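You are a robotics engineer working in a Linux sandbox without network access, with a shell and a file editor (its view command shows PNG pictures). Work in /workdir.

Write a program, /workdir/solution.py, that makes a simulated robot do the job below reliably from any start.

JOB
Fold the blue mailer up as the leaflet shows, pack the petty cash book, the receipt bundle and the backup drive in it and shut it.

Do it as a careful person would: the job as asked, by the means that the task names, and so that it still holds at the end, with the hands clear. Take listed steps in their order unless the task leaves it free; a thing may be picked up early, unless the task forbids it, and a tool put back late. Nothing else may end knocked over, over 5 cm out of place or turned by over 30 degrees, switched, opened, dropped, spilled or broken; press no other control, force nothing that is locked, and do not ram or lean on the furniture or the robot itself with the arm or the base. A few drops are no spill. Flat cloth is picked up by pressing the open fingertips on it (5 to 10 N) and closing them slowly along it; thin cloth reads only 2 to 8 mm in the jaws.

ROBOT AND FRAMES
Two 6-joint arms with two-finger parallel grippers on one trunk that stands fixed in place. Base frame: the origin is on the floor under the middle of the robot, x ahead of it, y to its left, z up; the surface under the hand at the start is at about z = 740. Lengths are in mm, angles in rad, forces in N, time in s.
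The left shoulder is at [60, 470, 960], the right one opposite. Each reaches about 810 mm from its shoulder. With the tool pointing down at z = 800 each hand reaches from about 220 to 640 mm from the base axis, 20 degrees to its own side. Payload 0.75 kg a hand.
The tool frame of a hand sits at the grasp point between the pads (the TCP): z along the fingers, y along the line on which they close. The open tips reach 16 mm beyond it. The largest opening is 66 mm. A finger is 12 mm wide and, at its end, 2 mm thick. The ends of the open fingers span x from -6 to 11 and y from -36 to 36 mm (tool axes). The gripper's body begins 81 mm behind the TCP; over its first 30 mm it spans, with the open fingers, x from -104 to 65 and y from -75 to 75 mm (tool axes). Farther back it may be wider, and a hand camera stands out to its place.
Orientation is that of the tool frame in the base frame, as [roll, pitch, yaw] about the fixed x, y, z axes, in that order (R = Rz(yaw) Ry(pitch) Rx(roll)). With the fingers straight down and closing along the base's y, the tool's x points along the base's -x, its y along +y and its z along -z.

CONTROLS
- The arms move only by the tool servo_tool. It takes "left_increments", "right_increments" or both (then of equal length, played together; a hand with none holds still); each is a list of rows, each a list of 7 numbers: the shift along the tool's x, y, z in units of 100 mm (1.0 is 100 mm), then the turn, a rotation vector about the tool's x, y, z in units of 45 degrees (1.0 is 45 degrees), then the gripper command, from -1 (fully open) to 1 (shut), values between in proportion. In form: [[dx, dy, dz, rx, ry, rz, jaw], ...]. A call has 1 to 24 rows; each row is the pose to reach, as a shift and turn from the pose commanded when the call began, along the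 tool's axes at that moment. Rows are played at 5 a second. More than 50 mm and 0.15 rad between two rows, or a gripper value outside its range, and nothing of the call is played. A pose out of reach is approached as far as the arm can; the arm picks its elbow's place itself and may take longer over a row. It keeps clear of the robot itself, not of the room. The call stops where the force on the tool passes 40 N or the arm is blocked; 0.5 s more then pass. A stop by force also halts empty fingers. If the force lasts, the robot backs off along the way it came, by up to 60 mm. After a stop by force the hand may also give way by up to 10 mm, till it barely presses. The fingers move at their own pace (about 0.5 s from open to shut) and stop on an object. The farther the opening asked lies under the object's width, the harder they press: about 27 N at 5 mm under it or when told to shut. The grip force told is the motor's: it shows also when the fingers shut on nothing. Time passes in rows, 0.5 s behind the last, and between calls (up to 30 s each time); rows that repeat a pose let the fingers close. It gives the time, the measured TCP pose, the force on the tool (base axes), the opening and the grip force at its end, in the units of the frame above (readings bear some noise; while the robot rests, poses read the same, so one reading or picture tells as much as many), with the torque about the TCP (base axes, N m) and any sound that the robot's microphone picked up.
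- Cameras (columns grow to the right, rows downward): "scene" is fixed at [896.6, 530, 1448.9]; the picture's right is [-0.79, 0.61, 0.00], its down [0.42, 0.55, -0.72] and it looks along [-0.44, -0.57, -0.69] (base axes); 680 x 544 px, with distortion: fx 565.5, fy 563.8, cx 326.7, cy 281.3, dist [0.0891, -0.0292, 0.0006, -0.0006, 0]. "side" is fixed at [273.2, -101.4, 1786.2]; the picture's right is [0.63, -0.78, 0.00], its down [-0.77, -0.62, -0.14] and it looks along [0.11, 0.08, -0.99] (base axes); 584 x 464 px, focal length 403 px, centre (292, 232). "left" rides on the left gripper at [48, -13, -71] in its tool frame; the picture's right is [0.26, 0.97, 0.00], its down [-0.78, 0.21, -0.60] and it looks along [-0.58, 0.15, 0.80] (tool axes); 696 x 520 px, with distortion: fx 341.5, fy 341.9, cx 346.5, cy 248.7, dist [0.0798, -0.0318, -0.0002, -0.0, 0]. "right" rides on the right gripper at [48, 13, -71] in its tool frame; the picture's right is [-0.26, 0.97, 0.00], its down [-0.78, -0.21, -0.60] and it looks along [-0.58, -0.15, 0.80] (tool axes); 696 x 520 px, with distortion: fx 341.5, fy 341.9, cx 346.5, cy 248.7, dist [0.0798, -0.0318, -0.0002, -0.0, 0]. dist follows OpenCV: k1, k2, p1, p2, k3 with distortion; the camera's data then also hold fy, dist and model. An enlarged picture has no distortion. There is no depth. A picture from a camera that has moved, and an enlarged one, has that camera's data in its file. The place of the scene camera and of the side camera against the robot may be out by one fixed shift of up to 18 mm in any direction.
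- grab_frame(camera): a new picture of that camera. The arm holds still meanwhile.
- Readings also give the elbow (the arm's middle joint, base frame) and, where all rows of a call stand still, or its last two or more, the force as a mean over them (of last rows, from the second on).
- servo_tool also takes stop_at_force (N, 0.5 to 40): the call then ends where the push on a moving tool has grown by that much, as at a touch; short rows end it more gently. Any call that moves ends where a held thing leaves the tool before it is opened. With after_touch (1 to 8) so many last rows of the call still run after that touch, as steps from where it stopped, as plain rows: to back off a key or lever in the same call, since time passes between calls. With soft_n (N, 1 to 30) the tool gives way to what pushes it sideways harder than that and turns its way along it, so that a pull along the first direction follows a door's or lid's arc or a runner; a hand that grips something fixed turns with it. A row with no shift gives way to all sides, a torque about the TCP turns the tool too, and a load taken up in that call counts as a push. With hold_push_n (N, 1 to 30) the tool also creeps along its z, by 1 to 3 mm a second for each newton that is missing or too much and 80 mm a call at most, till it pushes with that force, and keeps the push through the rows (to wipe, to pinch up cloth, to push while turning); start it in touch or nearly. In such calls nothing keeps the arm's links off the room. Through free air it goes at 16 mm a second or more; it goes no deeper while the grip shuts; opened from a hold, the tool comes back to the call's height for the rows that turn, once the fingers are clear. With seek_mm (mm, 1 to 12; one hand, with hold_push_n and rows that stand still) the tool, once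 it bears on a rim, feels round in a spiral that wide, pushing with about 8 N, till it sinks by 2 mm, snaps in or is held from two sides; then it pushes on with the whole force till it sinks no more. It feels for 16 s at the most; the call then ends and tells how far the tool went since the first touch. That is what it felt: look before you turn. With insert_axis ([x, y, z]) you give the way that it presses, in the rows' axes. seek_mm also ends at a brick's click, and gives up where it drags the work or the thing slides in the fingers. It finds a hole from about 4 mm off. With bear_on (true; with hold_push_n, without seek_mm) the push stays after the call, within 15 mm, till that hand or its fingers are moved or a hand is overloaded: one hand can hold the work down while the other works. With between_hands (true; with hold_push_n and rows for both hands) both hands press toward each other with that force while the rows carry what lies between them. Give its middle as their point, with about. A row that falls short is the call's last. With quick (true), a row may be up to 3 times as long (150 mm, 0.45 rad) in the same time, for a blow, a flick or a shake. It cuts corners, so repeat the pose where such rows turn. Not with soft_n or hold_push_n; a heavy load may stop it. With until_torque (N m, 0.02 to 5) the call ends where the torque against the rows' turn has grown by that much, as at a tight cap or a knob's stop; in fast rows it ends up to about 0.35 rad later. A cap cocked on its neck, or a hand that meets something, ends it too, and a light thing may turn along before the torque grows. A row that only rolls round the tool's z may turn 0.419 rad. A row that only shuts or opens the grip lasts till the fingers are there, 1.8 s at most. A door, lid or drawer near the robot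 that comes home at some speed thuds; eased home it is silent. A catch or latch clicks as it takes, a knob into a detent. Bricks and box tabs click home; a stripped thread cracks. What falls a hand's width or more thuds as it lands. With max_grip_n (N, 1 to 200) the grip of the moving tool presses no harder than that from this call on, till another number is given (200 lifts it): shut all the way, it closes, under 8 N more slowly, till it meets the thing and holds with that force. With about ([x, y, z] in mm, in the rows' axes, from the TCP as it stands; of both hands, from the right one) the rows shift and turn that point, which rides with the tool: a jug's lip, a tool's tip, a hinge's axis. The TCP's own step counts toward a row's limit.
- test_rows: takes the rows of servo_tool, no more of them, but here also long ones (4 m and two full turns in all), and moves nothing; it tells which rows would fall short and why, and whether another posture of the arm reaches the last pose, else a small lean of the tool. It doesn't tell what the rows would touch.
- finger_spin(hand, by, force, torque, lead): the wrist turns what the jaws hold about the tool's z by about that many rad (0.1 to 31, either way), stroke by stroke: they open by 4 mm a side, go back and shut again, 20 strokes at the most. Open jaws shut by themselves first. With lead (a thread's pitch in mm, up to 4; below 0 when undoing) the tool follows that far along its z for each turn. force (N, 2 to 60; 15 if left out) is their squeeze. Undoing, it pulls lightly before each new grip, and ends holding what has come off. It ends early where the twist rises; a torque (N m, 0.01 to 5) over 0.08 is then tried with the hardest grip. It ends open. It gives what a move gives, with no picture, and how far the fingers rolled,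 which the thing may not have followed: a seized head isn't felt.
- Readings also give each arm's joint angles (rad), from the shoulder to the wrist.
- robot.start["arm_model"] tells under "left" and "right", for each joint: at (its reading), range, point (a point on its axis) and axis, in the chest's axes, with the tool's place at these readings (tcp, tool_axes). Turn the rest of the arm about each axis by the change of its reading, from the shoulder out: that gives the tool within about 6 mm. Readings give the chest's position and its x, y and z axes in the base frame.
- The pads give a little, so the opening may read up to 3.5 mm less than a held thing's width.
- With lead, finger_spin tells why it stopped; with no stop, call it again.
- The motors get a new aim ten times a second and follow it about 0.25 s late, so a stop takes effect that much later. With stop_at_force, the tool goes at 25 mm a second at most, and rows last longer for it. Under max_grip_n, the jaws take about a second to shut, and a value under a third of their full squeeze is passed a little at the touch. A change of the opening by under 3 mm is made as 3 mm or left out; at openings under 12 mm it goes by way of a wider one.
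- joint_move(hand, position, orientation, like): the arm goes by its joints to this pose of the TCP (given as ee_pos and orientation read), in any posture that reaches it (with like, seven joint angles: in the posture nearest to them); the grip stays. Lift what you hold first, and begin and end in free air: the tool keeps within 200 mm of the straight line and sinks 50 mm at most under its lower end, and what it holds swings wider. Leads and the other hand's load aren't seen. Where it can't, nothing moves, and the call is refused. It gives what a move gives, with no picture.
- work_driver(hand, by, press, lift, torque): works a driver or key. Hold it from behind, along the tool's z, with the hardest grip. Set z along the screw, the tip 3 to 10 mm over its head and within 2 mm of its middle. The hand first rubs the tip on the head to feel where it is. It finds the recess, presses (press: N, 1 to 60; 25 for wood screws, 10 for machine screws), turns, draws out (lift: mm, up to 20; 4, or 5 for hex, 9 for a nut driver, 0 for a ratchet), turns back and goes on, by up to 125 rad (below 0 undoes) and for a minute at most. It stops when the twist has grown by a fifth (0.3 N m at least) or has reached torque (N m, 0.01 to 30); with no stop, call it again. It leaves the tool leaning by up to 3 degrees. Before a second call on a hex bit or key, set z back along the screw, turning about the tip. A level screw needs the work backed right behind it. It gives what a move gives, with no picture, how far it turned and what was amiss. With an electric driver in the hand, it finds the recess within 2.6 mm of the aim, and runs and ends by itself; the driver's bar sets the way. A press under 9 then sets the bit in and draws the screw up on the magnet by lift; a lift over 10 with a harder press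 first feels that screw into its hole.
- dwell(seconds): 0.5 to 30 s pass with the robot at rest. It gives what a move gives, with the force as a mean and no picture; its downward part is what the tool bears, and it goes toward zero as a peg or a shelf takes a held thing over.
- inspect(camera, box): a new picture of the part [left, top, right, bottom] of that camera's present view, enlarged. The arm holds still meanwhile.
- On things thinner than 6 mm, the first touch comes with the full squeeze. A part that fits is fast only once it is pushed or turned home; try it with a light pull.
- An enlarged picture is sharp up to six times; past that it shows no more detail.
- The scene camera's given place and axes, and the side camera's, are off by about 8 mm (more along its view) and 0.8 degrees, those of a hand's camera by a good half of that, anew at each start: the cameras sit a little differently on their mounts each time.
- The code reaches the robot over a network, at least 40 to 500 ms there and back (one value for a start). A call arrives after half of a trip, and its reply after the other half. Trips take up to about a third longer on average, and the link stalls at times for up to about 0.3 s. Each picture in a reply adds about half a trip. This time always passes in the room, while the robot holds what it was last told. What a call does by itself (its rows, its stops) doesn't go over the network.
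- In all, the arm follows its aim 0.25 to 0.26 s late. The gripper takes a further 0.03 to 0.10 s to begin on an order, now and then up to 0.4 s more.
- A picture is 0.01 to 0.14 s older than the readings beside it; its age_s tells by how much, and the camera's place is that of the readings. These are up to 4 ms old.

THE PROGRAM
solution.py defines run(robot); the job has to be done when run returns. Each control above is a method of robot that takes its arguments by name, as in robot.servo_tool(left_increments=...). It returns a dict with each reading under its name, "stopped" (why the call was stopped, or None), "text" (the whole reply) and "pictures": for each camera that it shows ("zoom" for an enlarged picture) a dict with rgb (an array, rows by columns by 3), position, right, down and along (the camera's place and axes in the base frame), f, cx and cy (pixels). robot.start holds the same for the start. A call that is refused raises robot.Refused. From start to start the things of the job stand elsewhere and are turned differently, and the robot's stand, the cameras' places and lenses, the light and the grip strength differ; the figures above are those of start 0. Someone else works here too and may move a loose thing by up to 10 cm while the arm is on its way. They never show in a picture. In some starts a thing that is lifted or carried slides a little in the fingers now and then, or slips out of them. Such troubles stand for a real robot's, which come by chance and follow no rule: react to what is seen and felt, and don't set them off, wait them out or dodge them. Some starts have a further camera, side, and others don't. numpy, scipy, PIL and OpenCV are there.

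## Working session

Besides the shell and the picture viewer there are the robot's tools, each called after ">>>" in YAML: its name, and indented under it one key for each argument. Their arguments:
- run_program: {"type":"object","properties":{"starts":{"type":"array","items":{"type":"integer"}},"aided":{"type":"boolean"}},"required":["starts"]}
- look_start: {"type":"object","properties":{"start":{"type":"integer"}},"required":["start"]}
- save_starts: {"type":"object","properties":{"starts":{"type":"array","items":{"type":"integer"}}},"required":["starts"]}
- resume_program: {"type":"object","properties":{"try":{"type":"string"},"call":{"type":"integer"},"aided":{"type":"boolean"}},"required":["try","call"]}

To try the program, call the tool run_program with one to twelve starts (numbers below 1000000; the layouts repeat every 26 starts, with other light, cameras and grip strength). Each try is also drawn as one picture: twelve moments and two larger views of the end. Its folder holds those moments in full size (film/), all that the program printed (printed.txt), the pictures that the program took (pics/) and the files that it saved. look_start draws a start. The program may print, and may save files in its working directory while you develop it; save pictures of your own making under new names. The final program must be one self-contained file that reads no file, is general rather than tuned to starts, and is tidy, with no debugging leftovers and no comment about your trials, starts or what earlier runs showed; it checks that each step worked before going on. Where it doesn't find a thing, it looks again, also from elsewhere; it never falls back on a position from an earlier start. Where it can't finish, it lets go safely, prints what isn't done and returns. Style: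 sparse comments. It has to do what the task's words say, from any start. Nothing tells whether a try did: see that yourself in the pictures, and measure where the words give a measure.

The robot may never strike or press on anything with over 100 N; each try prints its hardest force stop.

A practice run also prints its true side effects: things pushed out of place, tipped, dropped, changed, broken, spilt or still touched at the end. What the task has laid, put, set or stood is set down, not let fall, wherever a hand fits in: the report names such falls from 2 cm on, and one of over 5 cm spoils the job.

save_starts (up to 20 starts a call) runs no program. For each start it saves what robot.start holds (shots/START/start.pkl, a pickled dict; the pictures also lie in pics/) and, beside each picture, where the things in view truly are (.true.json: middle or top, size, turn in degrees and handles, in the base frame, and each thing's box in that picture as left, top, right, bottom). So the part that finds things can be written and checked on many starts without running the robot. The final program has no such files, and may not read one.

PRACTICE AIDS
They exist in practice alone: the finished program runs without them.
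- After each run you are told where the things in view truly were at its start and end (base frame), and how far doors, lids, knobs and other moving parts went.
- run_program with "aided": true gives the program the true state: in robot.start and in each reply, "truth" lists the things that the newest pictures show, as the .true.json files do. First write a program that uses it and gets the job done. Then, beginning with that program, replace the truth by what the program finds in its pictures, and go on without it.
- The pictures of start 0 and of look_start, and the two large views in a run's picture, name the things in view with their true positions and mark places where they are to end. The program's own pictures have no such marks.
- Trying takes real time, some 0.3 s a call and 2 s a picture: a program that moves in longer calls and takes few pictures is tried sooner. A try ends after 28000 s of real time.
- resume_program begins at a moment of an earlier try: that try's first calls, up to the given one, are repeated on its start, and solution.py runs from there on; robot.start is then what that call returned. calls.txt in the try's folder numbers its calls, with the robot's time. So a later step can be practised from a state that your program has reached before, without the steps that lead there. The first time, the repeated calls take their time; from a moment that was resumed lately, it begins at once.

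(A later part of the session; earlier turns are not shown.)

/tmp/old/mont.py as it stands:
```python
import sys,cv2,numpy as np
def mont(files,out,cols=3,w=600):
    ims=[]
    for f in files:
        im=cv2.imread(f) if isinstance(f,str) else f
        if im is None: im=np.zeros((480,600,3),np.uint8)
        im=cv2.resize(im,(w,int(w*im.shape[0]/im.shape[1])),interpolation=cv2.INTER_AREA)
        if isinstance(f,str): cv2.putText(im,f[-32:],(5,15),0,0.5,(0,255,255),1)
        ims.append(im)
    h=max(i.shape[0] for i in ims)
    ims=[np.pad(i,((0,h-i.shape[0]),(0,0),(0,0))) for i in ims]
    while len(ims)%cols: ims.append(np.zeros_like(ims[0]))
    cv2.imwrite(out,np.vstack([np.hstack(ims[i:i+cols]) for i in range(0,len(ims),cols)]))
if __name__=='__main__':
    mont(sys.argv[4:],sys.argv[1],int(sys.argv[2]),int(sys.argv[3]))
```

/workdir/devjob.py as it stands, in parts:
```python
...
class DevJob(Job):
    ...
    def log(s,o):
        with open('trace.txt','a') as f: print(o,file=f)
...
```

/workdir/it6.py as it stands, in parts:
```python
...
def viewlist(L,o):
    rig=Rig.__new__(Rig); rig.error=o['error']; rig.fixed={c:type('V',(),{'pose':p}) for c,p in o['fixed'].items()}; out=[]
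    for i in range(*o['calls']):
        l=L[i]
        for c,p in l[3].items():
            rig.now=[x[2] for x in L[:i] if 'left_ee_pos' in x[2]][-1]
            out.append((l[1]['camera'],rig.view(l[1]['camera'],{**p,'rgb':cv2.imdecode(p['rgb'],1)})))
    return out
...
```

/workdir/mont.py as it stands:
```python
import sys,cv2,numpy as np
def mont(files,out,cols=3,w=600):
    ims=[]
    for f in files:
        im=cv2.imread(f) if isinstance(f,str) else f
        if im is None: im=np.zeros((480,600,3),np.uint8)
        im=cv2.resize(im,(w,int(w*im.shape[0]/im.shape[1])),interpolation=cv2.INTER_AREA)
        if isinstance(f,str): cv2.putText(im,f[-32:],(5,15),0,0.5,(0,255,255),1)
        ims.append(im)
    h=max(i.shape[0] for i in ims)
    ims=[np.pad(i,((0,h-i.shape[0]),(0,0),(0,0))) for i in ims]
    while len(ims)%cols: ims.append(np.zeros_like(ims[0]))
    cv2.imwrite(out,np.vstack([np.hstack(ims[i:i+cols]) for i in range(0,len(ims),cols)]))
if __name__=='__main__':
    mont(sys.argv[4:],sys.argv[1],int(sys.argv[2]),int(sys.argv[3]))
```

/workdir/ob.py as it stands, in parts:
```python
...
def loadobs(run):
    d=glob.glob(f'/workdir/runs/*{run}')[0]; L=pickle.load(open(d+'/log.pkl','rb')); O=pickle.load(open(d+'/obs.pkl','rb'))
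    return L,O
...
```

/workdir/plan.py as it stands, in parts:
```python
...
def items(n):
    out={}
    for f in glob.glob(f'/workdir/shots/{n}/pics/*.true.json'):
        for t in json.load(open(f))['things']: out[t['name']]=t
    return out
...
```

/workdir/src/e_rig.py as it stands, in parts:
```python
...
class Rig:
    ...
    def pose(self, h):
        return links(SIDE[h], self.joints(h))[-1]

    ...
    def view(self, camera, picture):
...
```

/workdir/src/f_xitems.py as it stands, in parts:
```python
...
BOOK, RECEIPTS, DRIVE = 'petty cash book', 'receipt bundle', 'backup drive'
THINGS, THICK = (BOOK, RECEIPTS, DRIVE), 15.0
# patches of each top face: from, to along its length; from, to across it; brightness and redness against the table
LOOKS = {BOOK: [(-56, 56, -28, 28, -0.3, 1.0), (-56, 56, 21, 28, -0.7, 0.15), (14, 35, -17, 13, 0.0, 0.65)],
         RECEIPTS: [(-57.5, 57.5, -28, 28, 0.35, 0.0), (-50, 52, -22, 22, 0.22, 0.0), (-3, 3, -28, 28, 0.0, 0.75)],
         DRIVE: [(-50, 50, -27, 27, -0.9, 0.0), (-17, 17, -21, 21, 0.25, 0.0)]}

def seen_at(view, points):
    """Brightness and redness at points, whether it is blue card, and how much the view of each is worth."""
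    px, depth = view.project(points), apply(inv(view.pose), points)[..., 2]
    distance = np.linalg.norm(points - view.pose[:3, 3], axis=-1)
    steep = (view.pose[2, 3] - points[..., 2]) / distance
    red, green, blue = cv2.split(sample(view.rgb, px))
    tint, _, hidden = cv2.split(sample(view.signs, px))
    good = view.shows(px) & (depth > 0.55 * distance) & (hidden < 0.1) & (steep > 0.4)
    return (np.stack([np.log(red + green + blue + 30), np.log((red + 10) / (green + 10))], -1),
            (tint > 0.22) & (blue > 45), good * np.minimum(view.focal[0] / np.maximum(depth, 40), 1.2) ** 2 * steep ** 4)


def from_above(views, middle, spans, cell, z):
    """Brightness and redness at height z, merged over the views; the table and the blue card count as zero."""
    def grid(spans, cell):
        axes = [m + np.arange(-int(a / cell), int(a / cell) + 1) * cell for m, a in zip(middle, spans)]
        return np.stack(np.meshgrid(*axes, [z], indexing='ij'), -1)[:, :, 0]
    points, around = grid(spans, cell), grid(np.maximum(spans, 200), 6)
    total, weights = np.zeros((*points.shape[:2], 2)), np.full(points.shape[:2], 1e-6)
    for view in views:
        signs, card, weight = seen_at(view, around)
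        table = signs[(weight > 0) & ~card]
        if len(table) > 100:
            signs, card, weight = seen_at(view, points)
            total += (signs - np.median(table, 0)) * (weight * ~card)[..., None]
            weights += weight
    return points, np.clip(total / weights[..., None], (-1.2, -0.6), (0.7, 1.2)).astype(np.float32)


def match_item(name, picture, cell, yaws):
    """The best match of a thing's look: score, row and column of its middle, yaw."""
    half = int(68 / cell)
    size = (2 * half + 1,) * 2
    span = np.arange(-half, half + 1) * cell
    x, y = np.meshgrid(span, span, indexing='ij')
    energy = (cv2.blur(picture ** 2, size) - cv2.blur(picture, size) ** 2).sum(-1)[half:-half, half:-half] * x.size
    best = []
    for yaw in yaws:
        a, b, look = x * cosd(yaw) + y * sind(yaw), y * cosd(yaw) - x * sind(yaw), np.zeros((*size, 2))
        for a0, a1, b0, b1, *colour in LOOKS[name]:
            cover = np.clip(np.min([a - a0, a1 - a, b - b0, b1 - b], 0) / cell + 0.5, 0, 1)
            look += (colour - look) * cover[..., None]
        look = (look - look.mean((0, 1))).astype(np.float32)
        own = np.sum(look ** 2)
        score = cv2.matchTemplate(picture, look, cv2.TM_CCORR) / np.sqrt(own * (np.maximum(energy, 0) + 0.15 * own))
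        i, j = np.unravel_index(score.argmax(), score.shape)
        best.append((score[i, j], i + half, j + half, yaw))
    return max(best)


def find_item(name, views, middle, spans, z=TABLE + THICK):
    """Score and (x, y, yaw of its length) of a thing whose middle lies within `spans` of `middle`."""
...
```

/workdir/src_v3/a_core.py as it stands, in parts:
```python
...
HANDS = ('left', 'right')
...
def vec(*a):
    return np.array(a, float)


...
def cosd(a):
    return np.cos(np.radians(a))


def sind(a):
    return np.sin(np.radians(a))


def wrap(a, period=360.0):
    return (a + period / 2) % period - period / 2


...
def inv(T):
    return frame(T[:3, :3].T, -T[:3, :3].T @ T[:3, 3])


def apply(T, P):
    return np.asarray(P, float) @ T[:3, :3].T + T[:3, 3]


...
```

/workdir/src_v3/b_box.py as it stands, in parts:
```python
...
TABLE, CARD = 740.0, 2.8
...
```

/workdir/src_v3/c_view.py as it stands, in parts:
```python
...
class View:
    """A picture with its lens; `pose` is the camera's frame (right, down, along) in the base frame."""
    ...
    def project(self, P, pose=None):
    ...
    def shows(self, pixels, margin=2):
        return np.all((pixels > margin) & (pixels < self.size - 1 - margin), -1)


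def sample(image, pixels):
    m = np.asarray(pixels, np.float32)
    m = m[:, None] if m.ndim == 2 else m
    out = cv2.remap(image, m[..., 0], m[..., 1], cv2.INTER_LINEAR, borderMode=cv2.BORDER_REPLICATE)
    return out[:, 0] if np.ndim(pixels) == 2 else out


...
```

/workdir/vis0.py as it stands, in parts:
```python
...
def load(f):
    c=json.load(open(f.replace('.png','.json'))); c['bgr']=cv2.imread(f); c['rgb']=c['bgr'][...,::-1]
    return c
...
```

View /workdir/tmp/m.png

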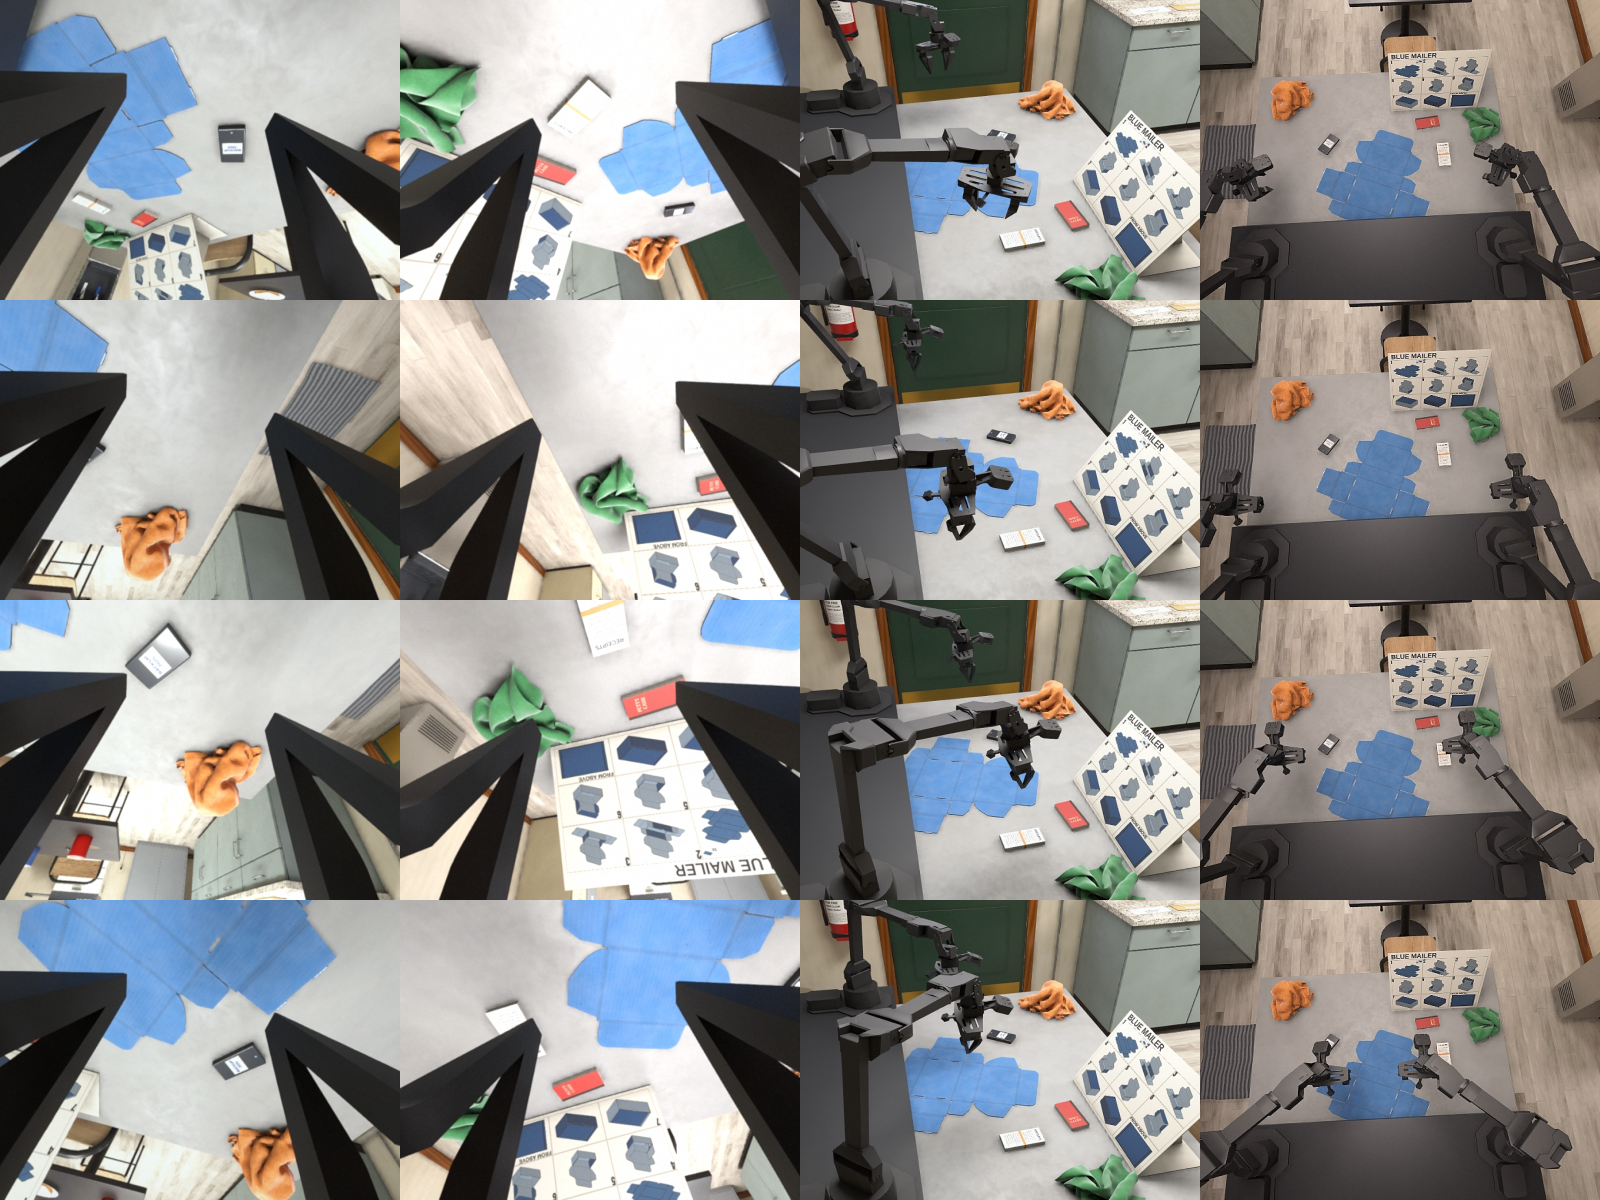

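```bash
cd /workdir; ls runs/05*/log.pkl | wc -l; ls runs/05*/log.pkl | sed 's/runs.//; s/.log.pkl//' | tr '\n' ' '; python3 - <<'E'
import cv2,glob,numpy as np
ims=[cv2.resize(cv2.imread(glob.glob(f'/workdir/shots/{i}/pics/*scene.png')[0]),(320,256),interpolation=cv2.INTER_AREA) for i in range(20)]
for i,m in enumerate(ims): cv2.putText(m,str(i),(5,20),0,0.7,(0,255,255),2)
cv2.imwrite('/workdir/tmp/m.png',np.vstack([np.hstack(ims[i:i+5]) for i in range(0,20,5)]))
E
cat src/c_view.py
```

```text
36
050_start14 050_start16 050_start19 050_start26 050_start34 050_start41 051_start19 051_start41 052_start11 052_start13 052_start16 052_start26 053_start19 053_start29 053_start30 053_start37 053_start38 053_start40 053_start41 053_start42 053_start44 053_start52 053_start60 053_start69 054_start19 054_start40 054_start44 054_start45 054_start55 054_start56 054_start60 054_start63 054_start64 054_start65 054_start67 054_start78 

# ---------------------------------------------------------------- pictures

class View:
    """A picture with its lens; `pose` is the camera's frame (right, down, along) in the base frame."""

    def __init__(self, picture):
        self.rgb = np.asarray(picture['rgb']).astype(np.float32)
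        axes = np.array([picture['right'], picture['down'], picture['along']], float).T
        self.pose = frame(Rotation.from_matrix(axes).as_matrix(), picture['position'])
        self.focal = vec(picture['f'], picture.get('fy') or picture['f'])
        self.centre = vec(picture['cx'], picture['cy']) - 0.5
        self.dist = np.zeros(5) if picture.get('dist') is None else np.array(picture['dist'], float)
        self.size = vec(*self.rgb.shape[1::-1])
        self.blue = self.rgb[..., 2] - self.rgb[..., 0]
        self.hidden = np.zeros(self.rgb.shape[:2], np.float32)

    @cached_property
    def signs(self):
        """Tint toward blue (without the camera's colour cast), brightness and what the arms hide."""
        red, green, blue = cv2.split(cv2.GaussianBlur(self.rgb, (0, 0), 0.7))
        tint = (blue - red) / (blue + red + 14)
        card = tint[(tint > 0.14) & (blue > 80)]
        cast = float(np.clip(np.median(card) - 0.31, -0.11, 0.03)) if card.size > 2000 else -0.04
        return cv2.merge([tint - cast, np.log(green + blue + 25), self.hidden])

    def project(self, P, pose=None):
        q = apply(inv(self.pose if pose is None else pose), P)
        depth = np.maximum(q[..., 2], 1e-3)
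        x, y = np.clip(q[..., 0] / depth, -4, 4), np.clip(q[..., 1] / depth, -4, 4)
        k1, k2, p1, p2, k3 = self.dist
        r2 = np.minimum(x * x + y * y, 2.0)
        d = 1 + r2 * (k1 + r2 * (k2 + r2 * k3))
        return np.stack([x * d + 2 * p1 * x * y + p2 * (r2 + 2 * x * x),
                         y * d + p1 * (r2 + 2 * y * y) + 2 * p2 * x * y], -1) * self.focal + self.centre

    def rays(self, pixels):
        K = np.array([[self.focal[0], 0, self.centre[0]], [0, self.focal[1], self.centre[1]], [0, 0, 1]])
        xy = cv2.undistortPoints(np.asarray(pixels, float).reshape(-1, 1, 2), K, self.dist)[:, 0]
        return np.c_[xy, np.ones(len(xy))] @ self.pose[:3, :3].T

    def on_plane(self, pixels, z):
        d = self.rays(pixels)
        return self.pose[:3, 3] + d * ((z - self.pose[2, 3]) / d[:, 2:])

    def shows(self, pixels, margin=2):
        return np.all((pixels > margin) & (pixels < self.size - 1 - margin), -1)


def sample(image, pixels):
    m = np.asarray(pixels, np.float32)
    m = m[:, None] if m.ndim == 2 else m
    out = cv2.remap(image, m[..., 0], m[..., 1], cv2.INTER_LINEAR, borderMode=cv2.BORDER_REPLICATE)
    return out[:, 0] if np.ndim(pixels) == 2 else out


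def screen_normals(view, P, along, out):
    """Pixels of edge points, and the unit normals of the edges in the picture on the side of `out`."""
    px = view.project(P)
    t = view.project(P + along) - px
    n = np.c_[t[:, 1], -t[:, 0]] / (np.linalg.norm(t, axis=1, keepdims=True) + 1e-9)
    return px, n * np.sign(np.sum(n * (view.project(P + out) - px), 1, keepdims=True) + 1e-12)


def peaks(score, steps):
    """Place of each row's largest value, between the samples."""
    i = np.clip(score.argmax(1), 1, score.shape[1] - 2)
    rows = np.arange(len(score))
    a, b, c = score[rows, i - 1], score[rows, i], score[rows, i + 1]
    return steps[i] + np.clip(0.5 * (a - c) / np.minimum(a - 2 * b + c, -1e-6), -1, 1) * (steps[1] - steps[0]), i


def rim_edges(view, pose, reach):
    """Finds the flat blank's rim near where `pose` puts it: rim indices, pixels found, their normals."""
    P = apply(pose, RIM + Z * CARD / 2)
    out = RIM_NORMALS @ pose[:3, :3].T
    px, n = screen_normals(view, P, np.cross(Z, out), out)
    steps = np.arange(-reach, reach + 0.1, 0.5)
    line = px[:, None] + n[:, None] * steps[None, :, None]
    drop = sample(view.blue, line - n[:, None]) - sample(view.blue, line + n[:, None])
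    offset, i = peaks(drop * (1 - 0.4 * np.abs(steps) / reach), steps)
    found = px + n * offset[:, None]
    near, far = sample(view.rgb, found - 3 * n), sample(view.rgb, found + 5 * n)
    good = (view.shows(found, 6) & (drop[np.arange(len(i)), i] > 14) & (np.abs(offset) < reach - 0.6)
            & (near[:, 2] > 1.35 * near[:, 0] + 10) & (near[:, 2] > 70) & (far[:, 0] > 0.5 * near[:, 2])
            & (far[:, 2] < 1.25 * far[:, 0]) & (sample(view.hidden, found) < 0.1))
    return np.flatnonzero(good), found[good], n[good]
```

View /workdir/tmp/m.png

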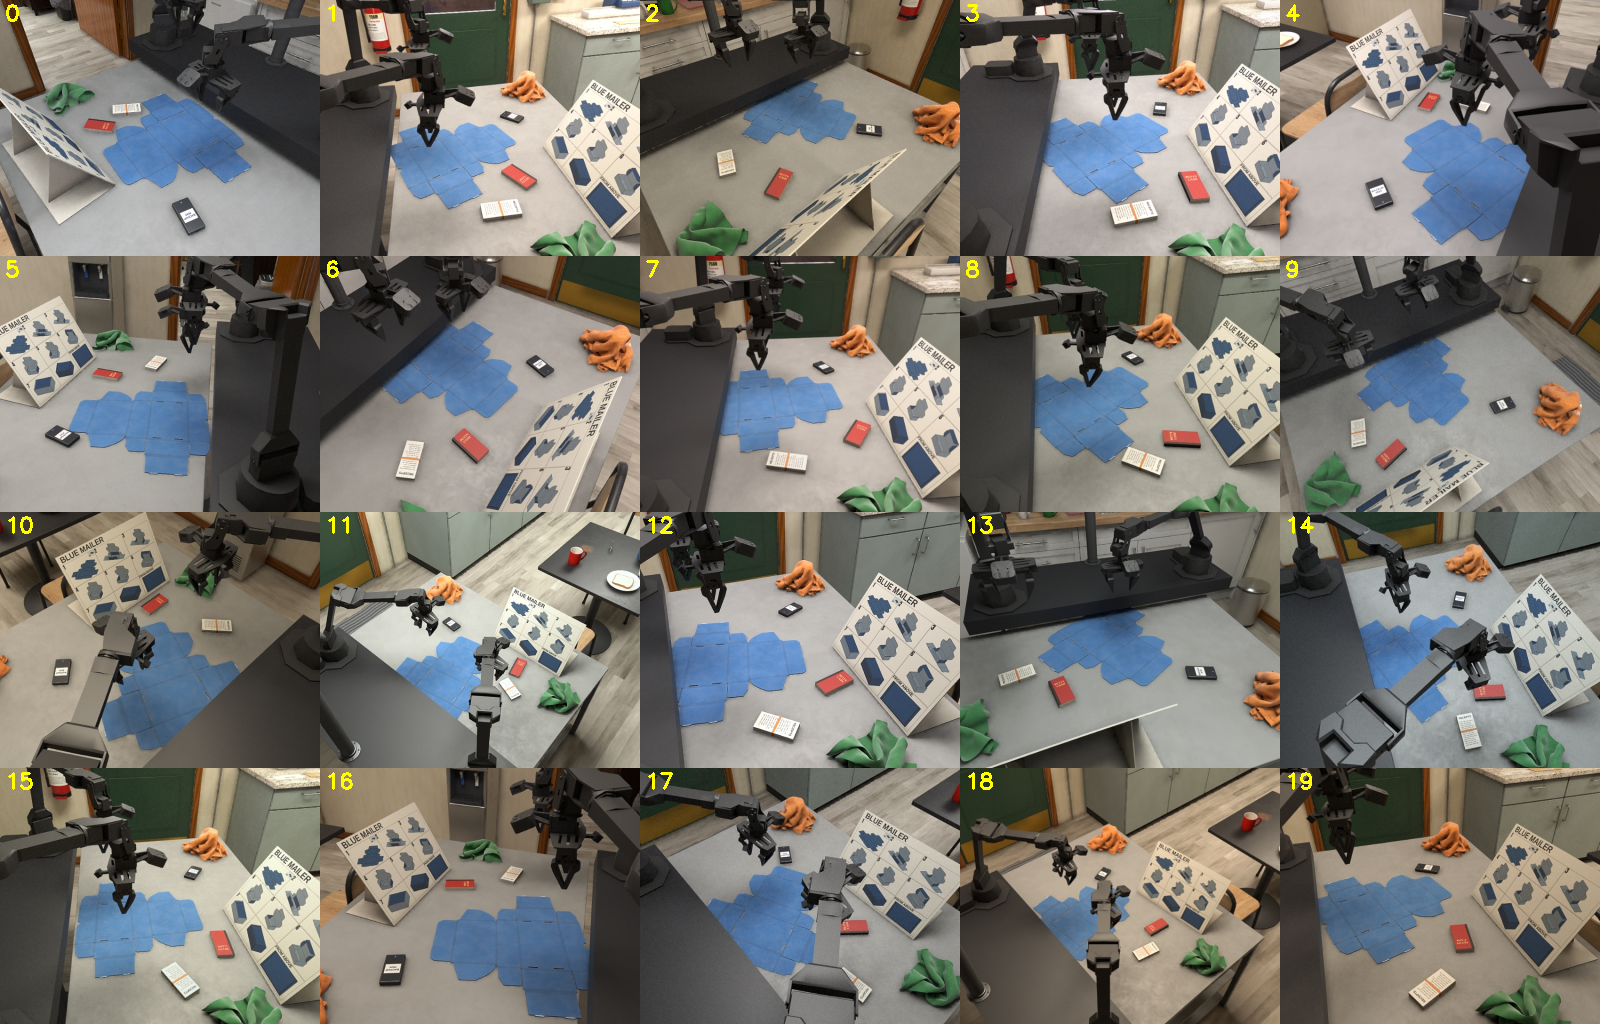

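```bash
cd /workdir; cat > it8.py <<'E'
from it6 import *
def pack(c,v):
    return (c,cv2.imencode('.png',v.rgb.astype(np.uint8))[1],cv2.imencode('.png',(v.hidden*255).astype(np.uint8))[1],{k:a for k,a in v.__dict__.items() if k in('pose','focal','centre','dist','size')})
def unpack(p):
    v=View.__new__(View); v.__dict__.update(p[3]); v.rgb=cv2.imdecode(p[1],1).astype(np.float32); v.hidden=cv2.imdecode(p[2],0).astype(np.float32)/255; v.blue=v.rgb[...,2]-v.rgb[...,0]; return p[0],v
def job(d):
    f='tmp/ds/'+d[5:]+'.pkl'
    if os.path.exists(f): return
    try: L,O=loadobs(d[5:])
    except Exception as e: print(d,e); return
    out=[]
    def truth(n,g):
        T={}
        for l in L[:n]:
            for t in l[2].get('truth') or []: T[t['name']]=t
        return {k:vec(*(T[k]['centre'][:2]+g[:2]),T[k]['yaw']+90,T[k]['centre'][2]) for k in THINGS if k in T}
    for i,o in enumerate(O):
        if o['kind']=='items': out.append(('items',i,None,[pack(*x) for x in viewlist(L,o)],truth(o['calls'][1],o['gauge'])))
        if o['tag']=='gripped':
            V=viewlist(L,{**o,'calls':(O[i-1]['calls'][1],o['calls'][0])})
            n=max(j for j in range(O[i-1]['calls'][1],o['calls'][0]) if L[j][3]); T=truth(n+1,o['gauge'])
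            name=min(T,key=lambda k:np.linalg.norm(T[k][:2]-V[0][1].pose[:2,3])+1000*(T[k][3]>750))
            out.append(('take',i,name,[pack(*x) for x in V],T))
    pickle.dump(out,open(f,'wb'))
if __name__=='__main__':
    os.makedirs('tmp/ds',exist_ok=True)
    with Pool(2) as p: p.map(job,sorted(os.path.dirname(f) for f in glob.glob('runs/05*/log.pkl')),1)
E
time python3 it8.py; cat > tmp/v2.py <<'E'
import sys; sys.path.insert(0,'/workdir')
from it8 import *
ims=[]
for f in sorted(glob.glob('tmp/ds/*.pkl')):
    for kind,i,name,P,T in pickle.load(open(f,'rb')):
        if kind=='take' and name==RECEIPTS:
            for p in P:
                c,v=unpack(p); x,y,yaw,_=T[name]; a,b=np.meshgrid(np.arange(-90,90),np.arange(-55,55))
                pts=np.stack([x+a*cosd(yaw)-b*sind(yaw),y+a*sind(yaw)+b*cosd(yaw),0*a+755],-1)
                im=np.ascontiguousarray(sample(v.rgb,v.project(pts))[...,::-1]).astype(np.uint8)
                sc,pl=find_item(name,[v],T[name][:2],(30,30)); cv2.putText(im,f'{f[7:10]}_{f[16:-4]} {sc:.2f}',(2,12),0,0.45,(255,0,0),1); ims.append(im)
while len(ims)%7: ims.append(ims[0]*0)
cv2.imwrite('tmp/m.png',np.vstack([np.hstack(ims[i:i+7]) for i in range(0,len(ims),7)]))
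E
python3 tmp/v2.py
```

```text
real	0m11.670s
user	0m18.569s
sys	0m1.992s
```

View /workdir/tmp/m.png

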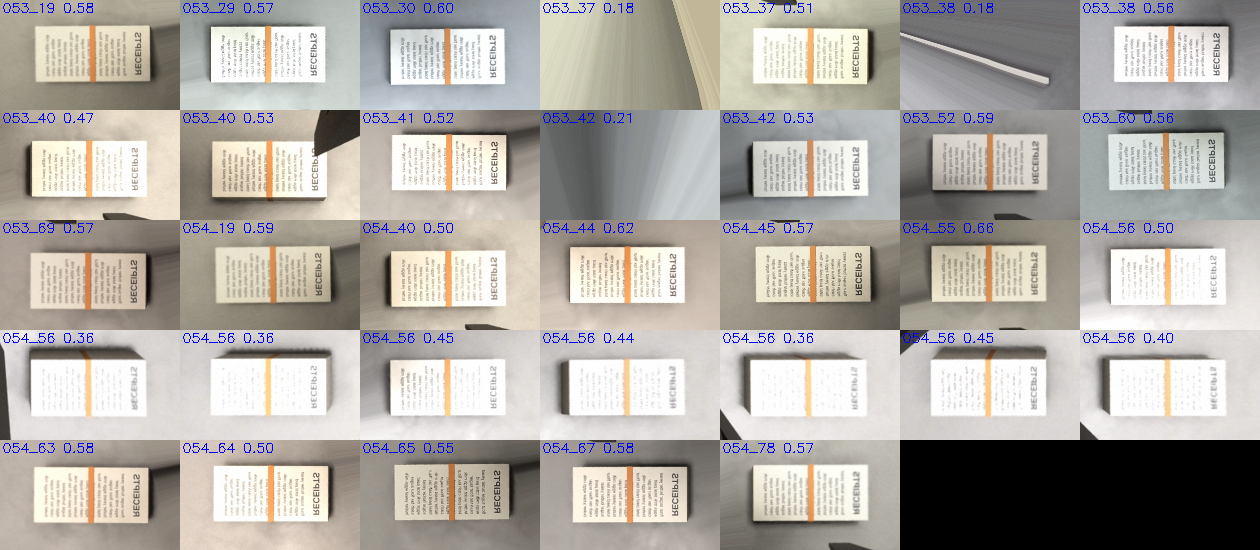

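```bash
cd /workdir; cat > it9.py <<'E'
from it8 import *
import dev
P=dict(chan='G',reg=0.15,looks=dict(LOOKS))
def seen_at(view, points):
    px, depth = view.project(points), apply(inv(view.pose), points)[..., 2]
    distance = np.linalg.norm(points - view.pose[:3, 3], axis=-1)
    steep = (view.pose[2, 3] - points[..., 2]) / distance
    red, green, blue = cv2.split(sample(view.rgb, px))
    tint, _, hidden = cv2.split(sample(view.signs, px))
    good = view.shows(px) & (depth > 0.55 * distance) & (hidden < 0.1) & (steep > 0.4)
    other={'G':green,'B':blue,'M':np.minimum(green,blue)}[P['chan']]
    return (np.stack([np.log(red + green + blue + 30), np.log((red + 10) / (other + 10))], -1),
            (tint > 0.22) & (blue > 45), good * np.minimum(view.focal[0] / np.maximum(depth, 40), 1.2) ** 2 * steep ** 4)
dev.seen_at=seen_at
def expose(v,level):
    """brighten so that the table is at `level`"""
    if not level: return v
    w=View.__new__(View); w.__dict__.update({k:a for k,a in v.__dict__.items() if k!='signs'})
    g=v.rgb[v.hidden<0.1].mean(-1); g=np.percentile(g,70)
    w.rgb=np.minimum(v.rgb*max(level/g,1),255).astype(np.float32); return w
def true_false(name,W,T):
    pts,pic=from_above(W,(500,0),np.add((300,620),68),3.0,TABLE+THICK); pic[np.linalg.norm(pts[...,:2]-T[name][:2],axis=-1)<70]=0
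    f,i,j,_=match_item(name,pic,3.0,np.arange(0,360 if name==BOOK else 180,10)); f=find_item(name,W,pts[i,j,:2],(6,6))[0]
    sc,pl=find_item(name,W,T[name][:2],(30,30))
    return sc,f,np.abs(pl[:2]-T[name][:2]).max(),abs(wrap(pl[2]-T[name][2],180))
def job(a):
    f,par,names=a; P.update(par); dev.LOOKS.update(par['looks']); out=[]; first=True
    for kind,i,name,PP,T in pickle.load(open(f,'rb')):
        V=[unpack(p) for p in PP[:4]]
        for level in (0,240):
            W=[(c,expose(v,level*(c in HANDS))) for c,v in V]
            if kind=='take' and name in names:
                for c,v in W:
                    if c in HANDS and np.linalg.norm(v.pose[:2,3]-T[name][:2])<230:
                        sc,pl=find_item(name,[v],T[name][:2],(30,30)); fs=max(find_item(name,[v],T[name][:2]+d,(30,30))[0] for d in((75,0),(0,75),(-75,0),(0,-75)))
                        out.append(('take',name,level,f[7:-4],sc,fs,np.abs(pl[:2]-T[name][:2]).max(),abs(wrap(pl[2]-T[name][2],180))))
            if kind=='items' and i==1:
                for name in names:
                    if name in T:
                        out.append(('all',name,level,f[7:-4],*true_false(name,[v for c,v in W],T)))
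                        out.append(('nosd',name,level,f[7:-4],*true_false(name,[v for c,v in W if c!='side'],T)))
    return out
def test(par,names,verbose=False):
    with Pool(2) as p: R=sum(p.map(job,[(f,par,names) for f in sorted(glob.glob('tmp/ds/*.pkl'))],1),[])
    for name in names:
        for kind in('take','all','nosd'):
            for level in(0,240):
                r=[x for x in R if x[:3]==(kind,name,level)]; A=np.array([x[4:] for x in r],float); o=np.argsort(A[:,0])
                print(name[:6],kind,level,len(r),'true min',np.round(A[o[:4],0],2).tolist(),'med %.2f'%np.median(A[:,0]),'false max',np.round(np.sort(A[:,1])[-3:],2).tolist(),'err',np.sort(A[:,2])[-2:].round(),np.sort(A[:,3])[-2:].round(),[r[k][3] for k in o[:2]] if verbose else '')
if __name__=='__main__':
    R=RECEIPTS; L0=dict(LOOKS)
    for chan,look in (('G',L0[R]),('B',[(-66,66,-37,37,-0.12,0),(-57.5,57.5,-28,28,0.22,0),(-50,52,-22,22,0.14,0),(-3,3,-28,28,-0.05,0.9)])):
        print(chan); test(dict(chan=chan,looks={**L0,R:look}),[R],True)
E
time python3 it9.py
```

```text
G
receip take 0 32 true min [0.18, 0.18, 0.21, 0.36] med 0.53 false max [0.41, 0.41, 0.47] err [42. 42.] [14. 60.] ['053_start38', '053_start37']
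receip take 240 32 true min [0.18, 0.18, 0.22, 0.24] med 0.36 false max [0.36, 0.37, 0.38] err [42. 42.] [14. 60.] ['053_start38', '053_start37']
receip all 0 36 true min [0.34, 0.42, 0.47, 0.52] med 0.58 false max [0.43, 0.44, 0.46] err [4. 5.] [2. 2.] ['054_start56', '053_start29']
receip all 240 36 true min [0.29, 0.33, 0.34, 0.35] med 0.45 false max [0.43, 0.44, 0.46] err [4. 5.] [2. 2.] ['050_start14', '053_start69']
receip nosd 0 36 true min [0.28, 0.33, 0.39, 0.39] med 0.56 false max [0.43, 0.44, 0.46] err [5. 6.] [2. 2.] ['054_start56', '053_start29']
receip nosd 240 36 true min [0.22, 0.22, 0.22, 0.23] med 0.37 false max [0.43, 0.44, 0.46] err [5. 6.] [2. 2.] ['053_start41', '051_start41']
B
receip take 0 32 true min [0.08, 0.08, 0.1, 0.46] med 0.64 false max [0.28, 0.29, 0.33] err [29. 42.] [48. 70.] ['053_start38', '053_start37']
receip take 240 32 true min [0.08, 0.08, 0.1, 0.38] med 0.54 false max [0.26, 0.26, 0.27] err [29. 42.] [48. 70.] ['053_start38', '053_start37']
receip all 0 36 true min [0.5, 0.57, 0.59, 0.61] med 0.64 false max [0.32, 0.32, 0.32] err [4. 5.] [2. 2.] ['054_start56', '054_start64']
receip all 240 36 true min [0.49, 0.5, 0.5, 0.52] med 0.57 false max [0.32, 0.32, 0.32] err [4. 4.] [2. 2.] ['054_start64', '054_start67']
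receip nosd 0 36 true min [0.44, 0.47, 0.52, 0.52] med 0.64 false max [0.32, 0.32, 0.33] err [5. 5.] [2. 2.] ['054_start56', '054_start78']
receip nosd 240 36 true min [0.39, 0.4, 0.4, 0.41] med 0.53 false max [0.31, 0.31, 0.31] err [4. 4.] [2. 2.] ['054_start78', '053_start41']
real	1m29.183s
user	2m47.994s
sys	0m2.728s
```

```bash
cd /workdir; sed -i "s/if c in HANDS and np.linalg.norm(v.pose\[:2,3\]-T\[name\]\[:2\])<230:/if c in HANDS and np.linalg.norm(v.pose[:2,3]-T[name][:2])<230 and v.pose[2,2]<-0.7 and v.shows(v.project(vec(*T[name][:2],755)),40):/" it9.py; cat > tmp/t9.py <<'E'
import sys; sys.path.insert(0,'/workdir')
from it9 import *
R=RECEIPTS; L0=dict(LOOKS)
for look in ([(-68,68,-42,42,-0.07,0),(-62,62,-33,33,-0.2,0),(-57.5,57.5,-28,28,0.18,0),(-50,52,-22,22,0.1,0),(-3,3,-28,28,-0.1,1.0)],
             [(-65,65,-36,36,-0.17,0),(-57.5,57.5,-28,28,0.14,0),(-3,3,-28,28,-0.1,1.0)]):
    print(look); test(dict(chan='B',looks={**L0,R:look}),[R],True)
for chan in 'GB':
    print(chan); test(dict(chan=chan,looks=L0),[BOOK,DRIVE],True)
E
time python3 tmp/t9.py
```

```text
[(-68, 68, -42, 42, -0.07, 0), (-62, 62, -33, 33, -0.2, 0), (-57.5, 57.5, -28, 28, 0.18, 0), (-50, 52, -22, 22, 0.1, 0), (-3, 3, -28, 28, -0.1, 1.0)]
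receip take 0 29 true min [0.45, 0.5, 0.51, 0.53] med 0.62 false max [0.24, 0.24, 0.25] err [6. 6.] [1. 1.] ['054_start56', '054_start56']
receip take 240 29 true min [0.39, 0.43, 0.45, 0.46] med 0.55 false max [0.23, 0.24, 0.24] err [6. 6.] [1. 1.] ['054_start56', '054_start56']
receip all 0 36 true min [0.49, 0.55, 0.58, 0.58] med 0.62 false max [0.27, 0.27, 0.27] err [4. 4.] [2. 2.] ['054_start56', '054_start64']
receip all 240 36 true min [0.49, 0.49, 0.49, 0.5] med 0.55 false max [0.27, 0.27, 0.27] err [4. 4.] [2. 2.] ['054_start64', '054_start67']
receip nosd 0 36 true min [0.44, 0.45, 0.5, 0.51] med 0.62 false max [0.34, 0.35, 0.36] err [4. 5.] [2. 2.] ['054_start56', '054_start78']
receip nosd 240 36 true min [0.38, 0.4, 0.41, 0.41] med 0.52 false max [0.33, 0.34, 0.34] err [4. 4.] [2. 2.] ['054_start78', '052_start26']
[(-65, 65, -36, 36, -0.17, 0), (-57.5, 57.5, -28, 28, 0.14, 0), (-3, 3, -28, 28, -0.1, 1.0)]
receip take 0 29 true min [0.45, 0.52, 0.53, 0.53] med 0.63 false max [0.25, 0.25, 0.26] err [6. 6.] [1. 1.] ['054_start56', '054_start56']
receip take 240 29 true min [0.39, 0.45, 0.45, 0.48] med 0.55 false max [0.23, 0.24, 0.24] err [6. 6.] [1. 2.] ['054_start56', '054_start56']
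receip all 0 36 true min [0.51, 0.56, 0.59, 0.59] med 0.62 false max [0.28, 0.28, 0.3] err [4. 4.] [2. 2.] ['054_start56', '054_start64']
receip all 240 36 true min [0.49, 0.5, 0.51, 0.51] med 0.56 false max [0.28, 0.28, 0.3] err [4. 4.] [2. 2.] ['054_start67', '054_start64']
receip nosd 0 36 true min [0.45, 0.46, 0.52, 0.52] med 0.62 false max [0.34, 0.35, 0.35] err [4. 4.] [2. 2.] ['054_start56', '054_start78']
receip nosd 240 36 true min [0.38, 0.41, 0.41, 0.42] med 0.53 false max [0.32, 0.33, 0.34] err [4. 4.] [2. 2.] ['054_start78', '052_start26']
G
petty  take 0 19 true min [0.67, 0.69, 0.71, 0.73] med 0.75 false max [0.55, 0.55, 0.57] err [5. 6.] [2. 2.] ['054_start56', '053_start30']
petty  take 240 19 true min [0.65, 0.69, 0.69, 0.69] med 0.72 false max [0.54, 0.55, 0.57] err [5. 6.] [2. 2.] ['054_start56', '054_start45']
petty  all 0 36 true min [0.69, 0.69, 0.69, 0.69] med 0.80 false max [0.53, 0.53, 0.53] err [5. 5.] [2. 2.] ['053_start44', '054_start44']
petty  all 240 36 true min [0.69, 0.69, 0.69, 0.69] med 0.80 false max [0.53, 0.53, 0.53] err [5. 5.] [2. 2.] ['050_start14', '053_start44']
petty  nosd 0 36 true min [0.0, 0.0, 0.0, 0.41] med 0.75 false max [0.53, 0.53, 0.53] err [42. 42.] [59. 71.] ['050_start16', '052_start16']
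petty  nosd 240 36 true min [0.0, 0.01, 0.01, 0.41] med 0.72 false max [0.53, 0.53, 0.53] err [42. 42.] [59. 72.] ['053_start42', '050_start16']
backup take 0 53 true min [0.27, 0.29, 0.31, 0.31] med 0.43 false max [0.48, 0.48, 0.49] err [28. 40.] [89. 90.] ['053_start37', '053_start52']
backup take 240 53 true min [0.3, 0.3, 0.3, 0.31] med 0.46 false max [0.48, 0.48, 0.49] err [27. 29.] [90. 90.] ['053_start52', '053_start41']
backup all 0 36 true min [0.26, 0.26, 0.46, 0.46] med 0.68 false max [0.5, 0.5, 0.5] err [10. 25.] [10. 82.] ['053_start40', '054_start40']
backup all 240 36 true min [0.26, 0.26, 0.46, 0.46] med 0.68 false max [0.5, 0.5, 0.5] err [10. 25.] [12. 84.] ['053_start40', '054_start40']
backup nosd 0 36 true min [0.25, 0.26, 0.26, 0.27] med 0.65 false max [0.47, 0.48, 0.49] err [20. 25.] [16. 82.] ['054_start19', '053_start40']
backup nosd 240 36 true min [0.25, 0.26, 0.26, 0.26] med 0.65 false max [0.47, 0.49, 0.49] err [20. 25.] [16. 84.] ['054_start19', '053_start40']
B
petty  take 0 19 true min [0.68, 0.7, 0.73, 0.74] med 0.76 false max [0.56, 0.56, 0.57] err [5. 6.] [2. 2.] ['054_start56', '053_start30']
petty  take 240 19 true min [0.66, 0.7, 0.7, 0.71] med 0.73 false max [0.55, 0.56, 0.57] err [5. 6.] [2. 2.] ['054_start56', '054_start45']
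petty  all 0 36 true min [0.71, 0.71, 0.71, 0.71] med 0.82 false max [0.72, 0.72, 0.72] err [5. 5.] [2. 2.] ['053_start44', '054_start44']
petty  all 240 36 true min [0.71, 0.71, 0.71, 0.71] med 0.81 false max [0.72, 0.72, 0.72] err [5. 5.] [2. 2.] ['053_start44', '054_start44']
petty  nosd 0 36 true min [0.0, 0.0, 0.0, 0.43] med 0.76 false max [0.73, 0.73, 0.73] err [42. 42.] [66. 71.] ['052_start16', '050_start16']
petty  nosd 240 36 true min [0.0, 0.01, 0.01, 0.43] med 0.74 false max [0.73, 0.73, 0.73] err [42. 42.] [68. 71.] ['053_start42', '050_start16']
backup take 0 53 true min [0.27, 0.29, 0.3, 0.31] med 0.42 false max [0.48, 0.48, 0.49] err [28. 40.] [89. 90.] ['053_start37', '053_start52']
backup take 240 53 true min [0.29, 0.29, 0.3, 0.3] med 0.46 false max [0.48, 0.48, 0.49] err [27. 29.] [90. 90.] ['053_start52', '053_start40']
backup all 0 36 true min [0.26, 0.26, 0.46, 0.46] med 0.68 false max [0.47, 0.47, 0.48] err [10. 25.] [10. 82.] ['053_start40', '054_start40']
backup all 240 36 true min [0.26, 0.26, 0.46, 0.46] med 0.68 false max [0.47, 0.47, 0.48] err [10. 25.] [12. 84.] ['053_start40', '054_start40']
backup nosd 0 36 true min [0.25, 0.26, 0.26, 0.27] med 0.65 false max [0.48, 0.49, 0.52] err [20. 25.] [16. 82.] ['054_start19', '053_start40']
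backup nosd 240 36 true min [0.25, 0.26, 0.26, 0.26] med 0.65 false max [0.48, 0.49, 0.52] err [20. 25.] [16. 84.] ['054_start19', '053_start40']
real	4m18.724s
user	8m13.682s
sys	0m6.993s
```

```bash
cd /workdir; python3 - <<'E'
import re
s=open('it8.py').read()
s=s.replace("name=min(T,key=lambda k:np.linalg.norm(T[k][:2]-V[0][1].pose[:2,3])+1000*(T[k][3]>750))","h=V[-1][0]; name=min(T,key=lambda k:np.linalg.norm(T[k][:2]-o['goal'][h][:2,3])); V=[(c,v) for c,v in V if c==h and np.linalg.norm(v.pose[:2,3]-T[name][:2])<230 and v.pose[2,2]<-0.75 and v.pose[2,3]<960]")
open('it8.py','w').write(s)
s=open('src/f_xitems.py').read()
s=s.replace('''# patches of each top face: from, to along its length; from, to across it; brightness and redness against the table
LOOKS = {BOOK: [(-56, 56, -28, 28, -0.3, 1.0), (-56, 56, 21, 28, -0.7, 0.15), (14, 35, -17, 13, 0.0, 0.65)],
         RECEIPTS: [(-57.5, 57.5, -28, 28, 0.35, 0.0), (-50, 52, -22, 22, 0.22, 0.0), (-3, 3, -28, 28, 0.0, 0.75)],
         DRIVE: [(-50, 50, -27, 27, -0.9, 0.0), (-17, 17, -21, 21, 0.25, 0.0)]}''','''# patches of each top face and its shadow: from, to along it; from, to across it; how much brighter, redder and
# yellower than the table
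LOOKS = {BOOK: [(-56, 56, -28, 28, -0.3, 1.0, 0.05), (-56, 56, 21, 28, -0.7, 0.15, 0), (14, 35, -17, 13, 0, 0.65, 0.25)],
         RECEIPTS: [(-65, 65, -36, 36, -0.13, 0, 0), (-57.5, 57.5, -28, 28, 0.15, 0, 0), (-3, 3, -28, 28, -0.08, 0.5, 0.65)],
         DRIVE: [(-50, 50, -27, 27, -0.9, 0, 0), (-17, 17, -21, 21, 0.25, 0, 0)]}''')
s=s.replace('"""Brightness and redness at points,','"""Brightness, redness and yellowness at points,').replace('"""Brightness and redness at height z,','"""The colours at height z,')
s=s.replace("    return (np.stack([np.log(red + green + blue + 30), np.log((red + 10) / (green + 10))], -1),","    return (np.log(np.stack([red + green + blue + 30, (red + 10) / (green + 10), (green + 10) / (blue + 10)], -1)),")
s=s.replace("np.zeros((*points.shape[:2], 2))","np.zeros(points.shape)").replace("(-1.2, -0.6), (0.7, 1.2))","(-1.2, -0.6, -0.5), (0.7, 1.2, 1.0))").replace("np.zeros((*size, 2))","np.zeros((*size, 3))")
open('src/f_xitems.py','w').write(s)
s=open('it9.py').read()
s=s.replace("dev.seen_at=seen_at\n","")
s=s.replace("f=find_item(name,W,pts[i,j,:2],(6,6))[0]","f,fp=find_item(name,W,pts[i,j,:2],(6,6))").replace("abs(wrap(pl[2]-T[name][2],180))\ndef job","abs(wrap(pl[2]-T[name][2],180)),*fp[:2],np.linalg.norm(fp[:2]-T[name][:2])\ndef job")
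s=s.replace("if verbose else '')","if verbose else '',A[np.argsort(A[:,1])[[-1,-4,-8]],4:].round().astype(int).tolist() if kind!='take' else '')")
open('it9.py','w').write(s)
E
head -20 dev.py; rm -r tmp/ds; python3 it8.py; cat > tmp/t9.py <<'E'
import sys; sys.path.insert(0,'/workdir')
from it9 import *
test(dict(looks=dict(LOOKS)),THINGS,True)
E
time python3 tmp/t9.py
```

```text
import glob,json,pickle,os,sys
import numpy as np
for f in sorted(glob.glob('/workdir/src/[a-y]_*.py')): exec(compile(open(f).read(),f,'exec'))
np.set_printoptions(suppress=True,linewidth=200,precision=2)
from mont import mont
POSES={int(k):v for k,v in json.load(open('/workdir/poses.json')).items()}
def pic(f):
    c=json.load(open(f.replace('.png','.json'))); c['rgb']=cv2.imread(f)[...,::-1]; return c
def rundir(n): return glob.glob(f'/workdir/runs/{int(n):03d}_*')[0] if str(n).isdigit() else glob.glob(f'/workdir/runs/*{n}')[0]
def bgr(v): return np.ascontiguousarray(v.rgb[...,::-1].astype(np.uint8))
def drawbox(im,v,pose,ang,sc=1,col=(0,255,255)):
    F=panel_frames(pose,ang)
    for n,p in PANELS.items():
        o=p[3]; o=np.vstack([np.linspace(a,b,6) for a,b in zip(o,np.roll(o,-1,0))])
        P=apply(F[n],np.c_[o,np.full(len(o),0)])
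        if (apply(inv(v.pose),P)[:,2]<10).any(): continue
        px=(v.project(P)+0.5)*sc-0.5
        cv2.polylines(im,[(px*8).astype(np.int32)],True,col,1,cv2.LINE_AA,3)
    return im
def fitcam(v,pose,reaches=(30,20,12,6,3,3)):
petty  take 0 22 true min [0.66, 0.69, 0.71, 0.73] med 0.75 false max [0.55, 0.55, 0.56] err [5. 6.] [2. 2.] ['054_start56', '053_start30'] 
petty  take 240 22 true min [0.65, 0.68, 0.69, 0.69] med 0.73 false max [0.55, 0.55, 0.56] err [5. 6.] [2. 2.] ['054_start56', '054_start45'] 
petty  all 0 36 true min [0.69, 0.69, 0.69, 0.69] med 0.80 false max [0.48, 0.49, 0.49] err [5. 5.] [2. 2.] ['053_start44', '054_start44'] [[362, -543, 415], [280, -600, 590], [717, 467, 728]]
petty  all 240 36 true min [0.69, 0.69, 0.69, 0.69] med 0.80 false max [0.48, 0.48, 0.49] err [5. 5.] [2. 2.] ['050_start14', '053_start44'] [[362, -543, 415], [280, -599, 589], [717, 467, 728]]
petty  nosd 0 36 true min [0.0, 0.0, 0.0, 0.41] med 0.75 false max [0.48, 0.49, 0.49] err [42. 42.] [59. 71.] ['050_start16', '052_start16'] [[362, -543, 415], [280, -600, 590], [326, -580, 544]]
petty  nosd 240 36 true min [0.0, 0.01, 0.01, 0.4] med 0.72 false max [0.48, 0.48, 0.49] err [42. 42.] [59. 72.] ['053_start42', '050_start16'] [[362, -543, 415], [280, -599, 589], [326, -580, 544]]
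receip take 0 29 true min [0.43, 0.49, 0.51, 0.51] med 0.60 false max [0.31, 0.31, 0.34] err [6. 6.] [1. 1.] ['054_start56', '054_start56'] 
receip take 240 29 true min [0.36, 0.42, 0.43, 0.45] med 0.51 false max [0.26, 0.26, 0.29] err [6. 6.] [1. 2.] ['054_start56', '054_start56'] 
receip all 0 36 true min [0.49, 0.55, 0.56, 0.59] med 0.61 false max [0.33, 0.34, 0.34] err [4. 4.] [2. 2.] ['054_start56', '054_start64'] [[280, 517, 984], [203, 318, 591], [212, 315, 668]]
receip all 240 36 true min [0.47, 0.48, 0.49, 0.51] med 0.54 false max [0.33, 0.34, 0.34] err [4. 4.] [2. 2.] ['054_start67', '054_start64'] [[280, 517, 984], [203, 318, 591], [212, 315, 668]]
receip nosd 0 36 true min [0.43, 0.45, 0.49, 0.5] med 0.61 false max [0.3, 0.3, 0.31] err [4. 4.] [2. 2.] ['054_start56', '054_start78'] [[791, -407, 316], [773, 462, 790], [220, -615, 460]]
receip nosd 240 36 true min [0.37, 0.39, 0.39, 0.39] med 0.51 false max [0.29, 0.29, 0.31] err [4. 4.] [2. 2.] ['054_start78', '053_start41'] [[791, -407, 316], [773, 460, 788], [220, -615, 460]]
backup take 0 53 true min [0.27, 0.29, 0.3, 0.31] med 0.42 false max [0.48, 0.48, 0.49] err [28. 40.] [89. 90.] ['053_start37', '053_start52'] 
backup take 240 53 true min [0.29, 0.3, 0.3, 0.3] med 0.46 false max [0.48, 0.48, 0.49] err [27. 29.] [90. 90.] ['053_start52', '053_start41'] 
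backup all 0 36 true min [0.26, 0.26, 0.46, 0.46] med 0.68 false max [0.48, 0.49, 0.49] err [10. 25.] [10. 82.] ['053_start40', '054_start40'] [[797, -212, 391], [758, -338, 530], [756, -219, 459]]
backup all 240 36 true min [0.26, 0.26, 0.46, 0.46] med 0.68 false max [0.48, 0.49, 0.49] err [10. 25.] [12. 84.] ['053_start40', '054_start40'] [[797, -212, 391], [758, -338, 530], [756, -219, 459]]
backup nosd 0 36 true min [0.25, 0.26, 0.26, 0.27] med 0.65 false max [0.46, 0.46, 0.47] err [20. 25.] [16. 82.] ['054_start19', '053_start40'] [[756, -213, 453], [775, -81, 456], [728, -238, 529]]
backup nosd 240 36 true min [0.25, 0.26, 0.26, 0.26] med 0.65 false max [0.46, 0.46, 0.47] err [20. 25.] [16. 84.] ['054_start19', '053_start40'] [[756, -213, 453], [775, -80, 455], [728, -238, 529]]
real	2m34.542s
user	5m2.262s
sys	0m2.403s
```

```bash
cd /workdir; sed -i 's/name==RECEIPTS/name==DRIVE/' tmp/v2.py; python3 tmp/v2.py
```

```text
(no output)
```

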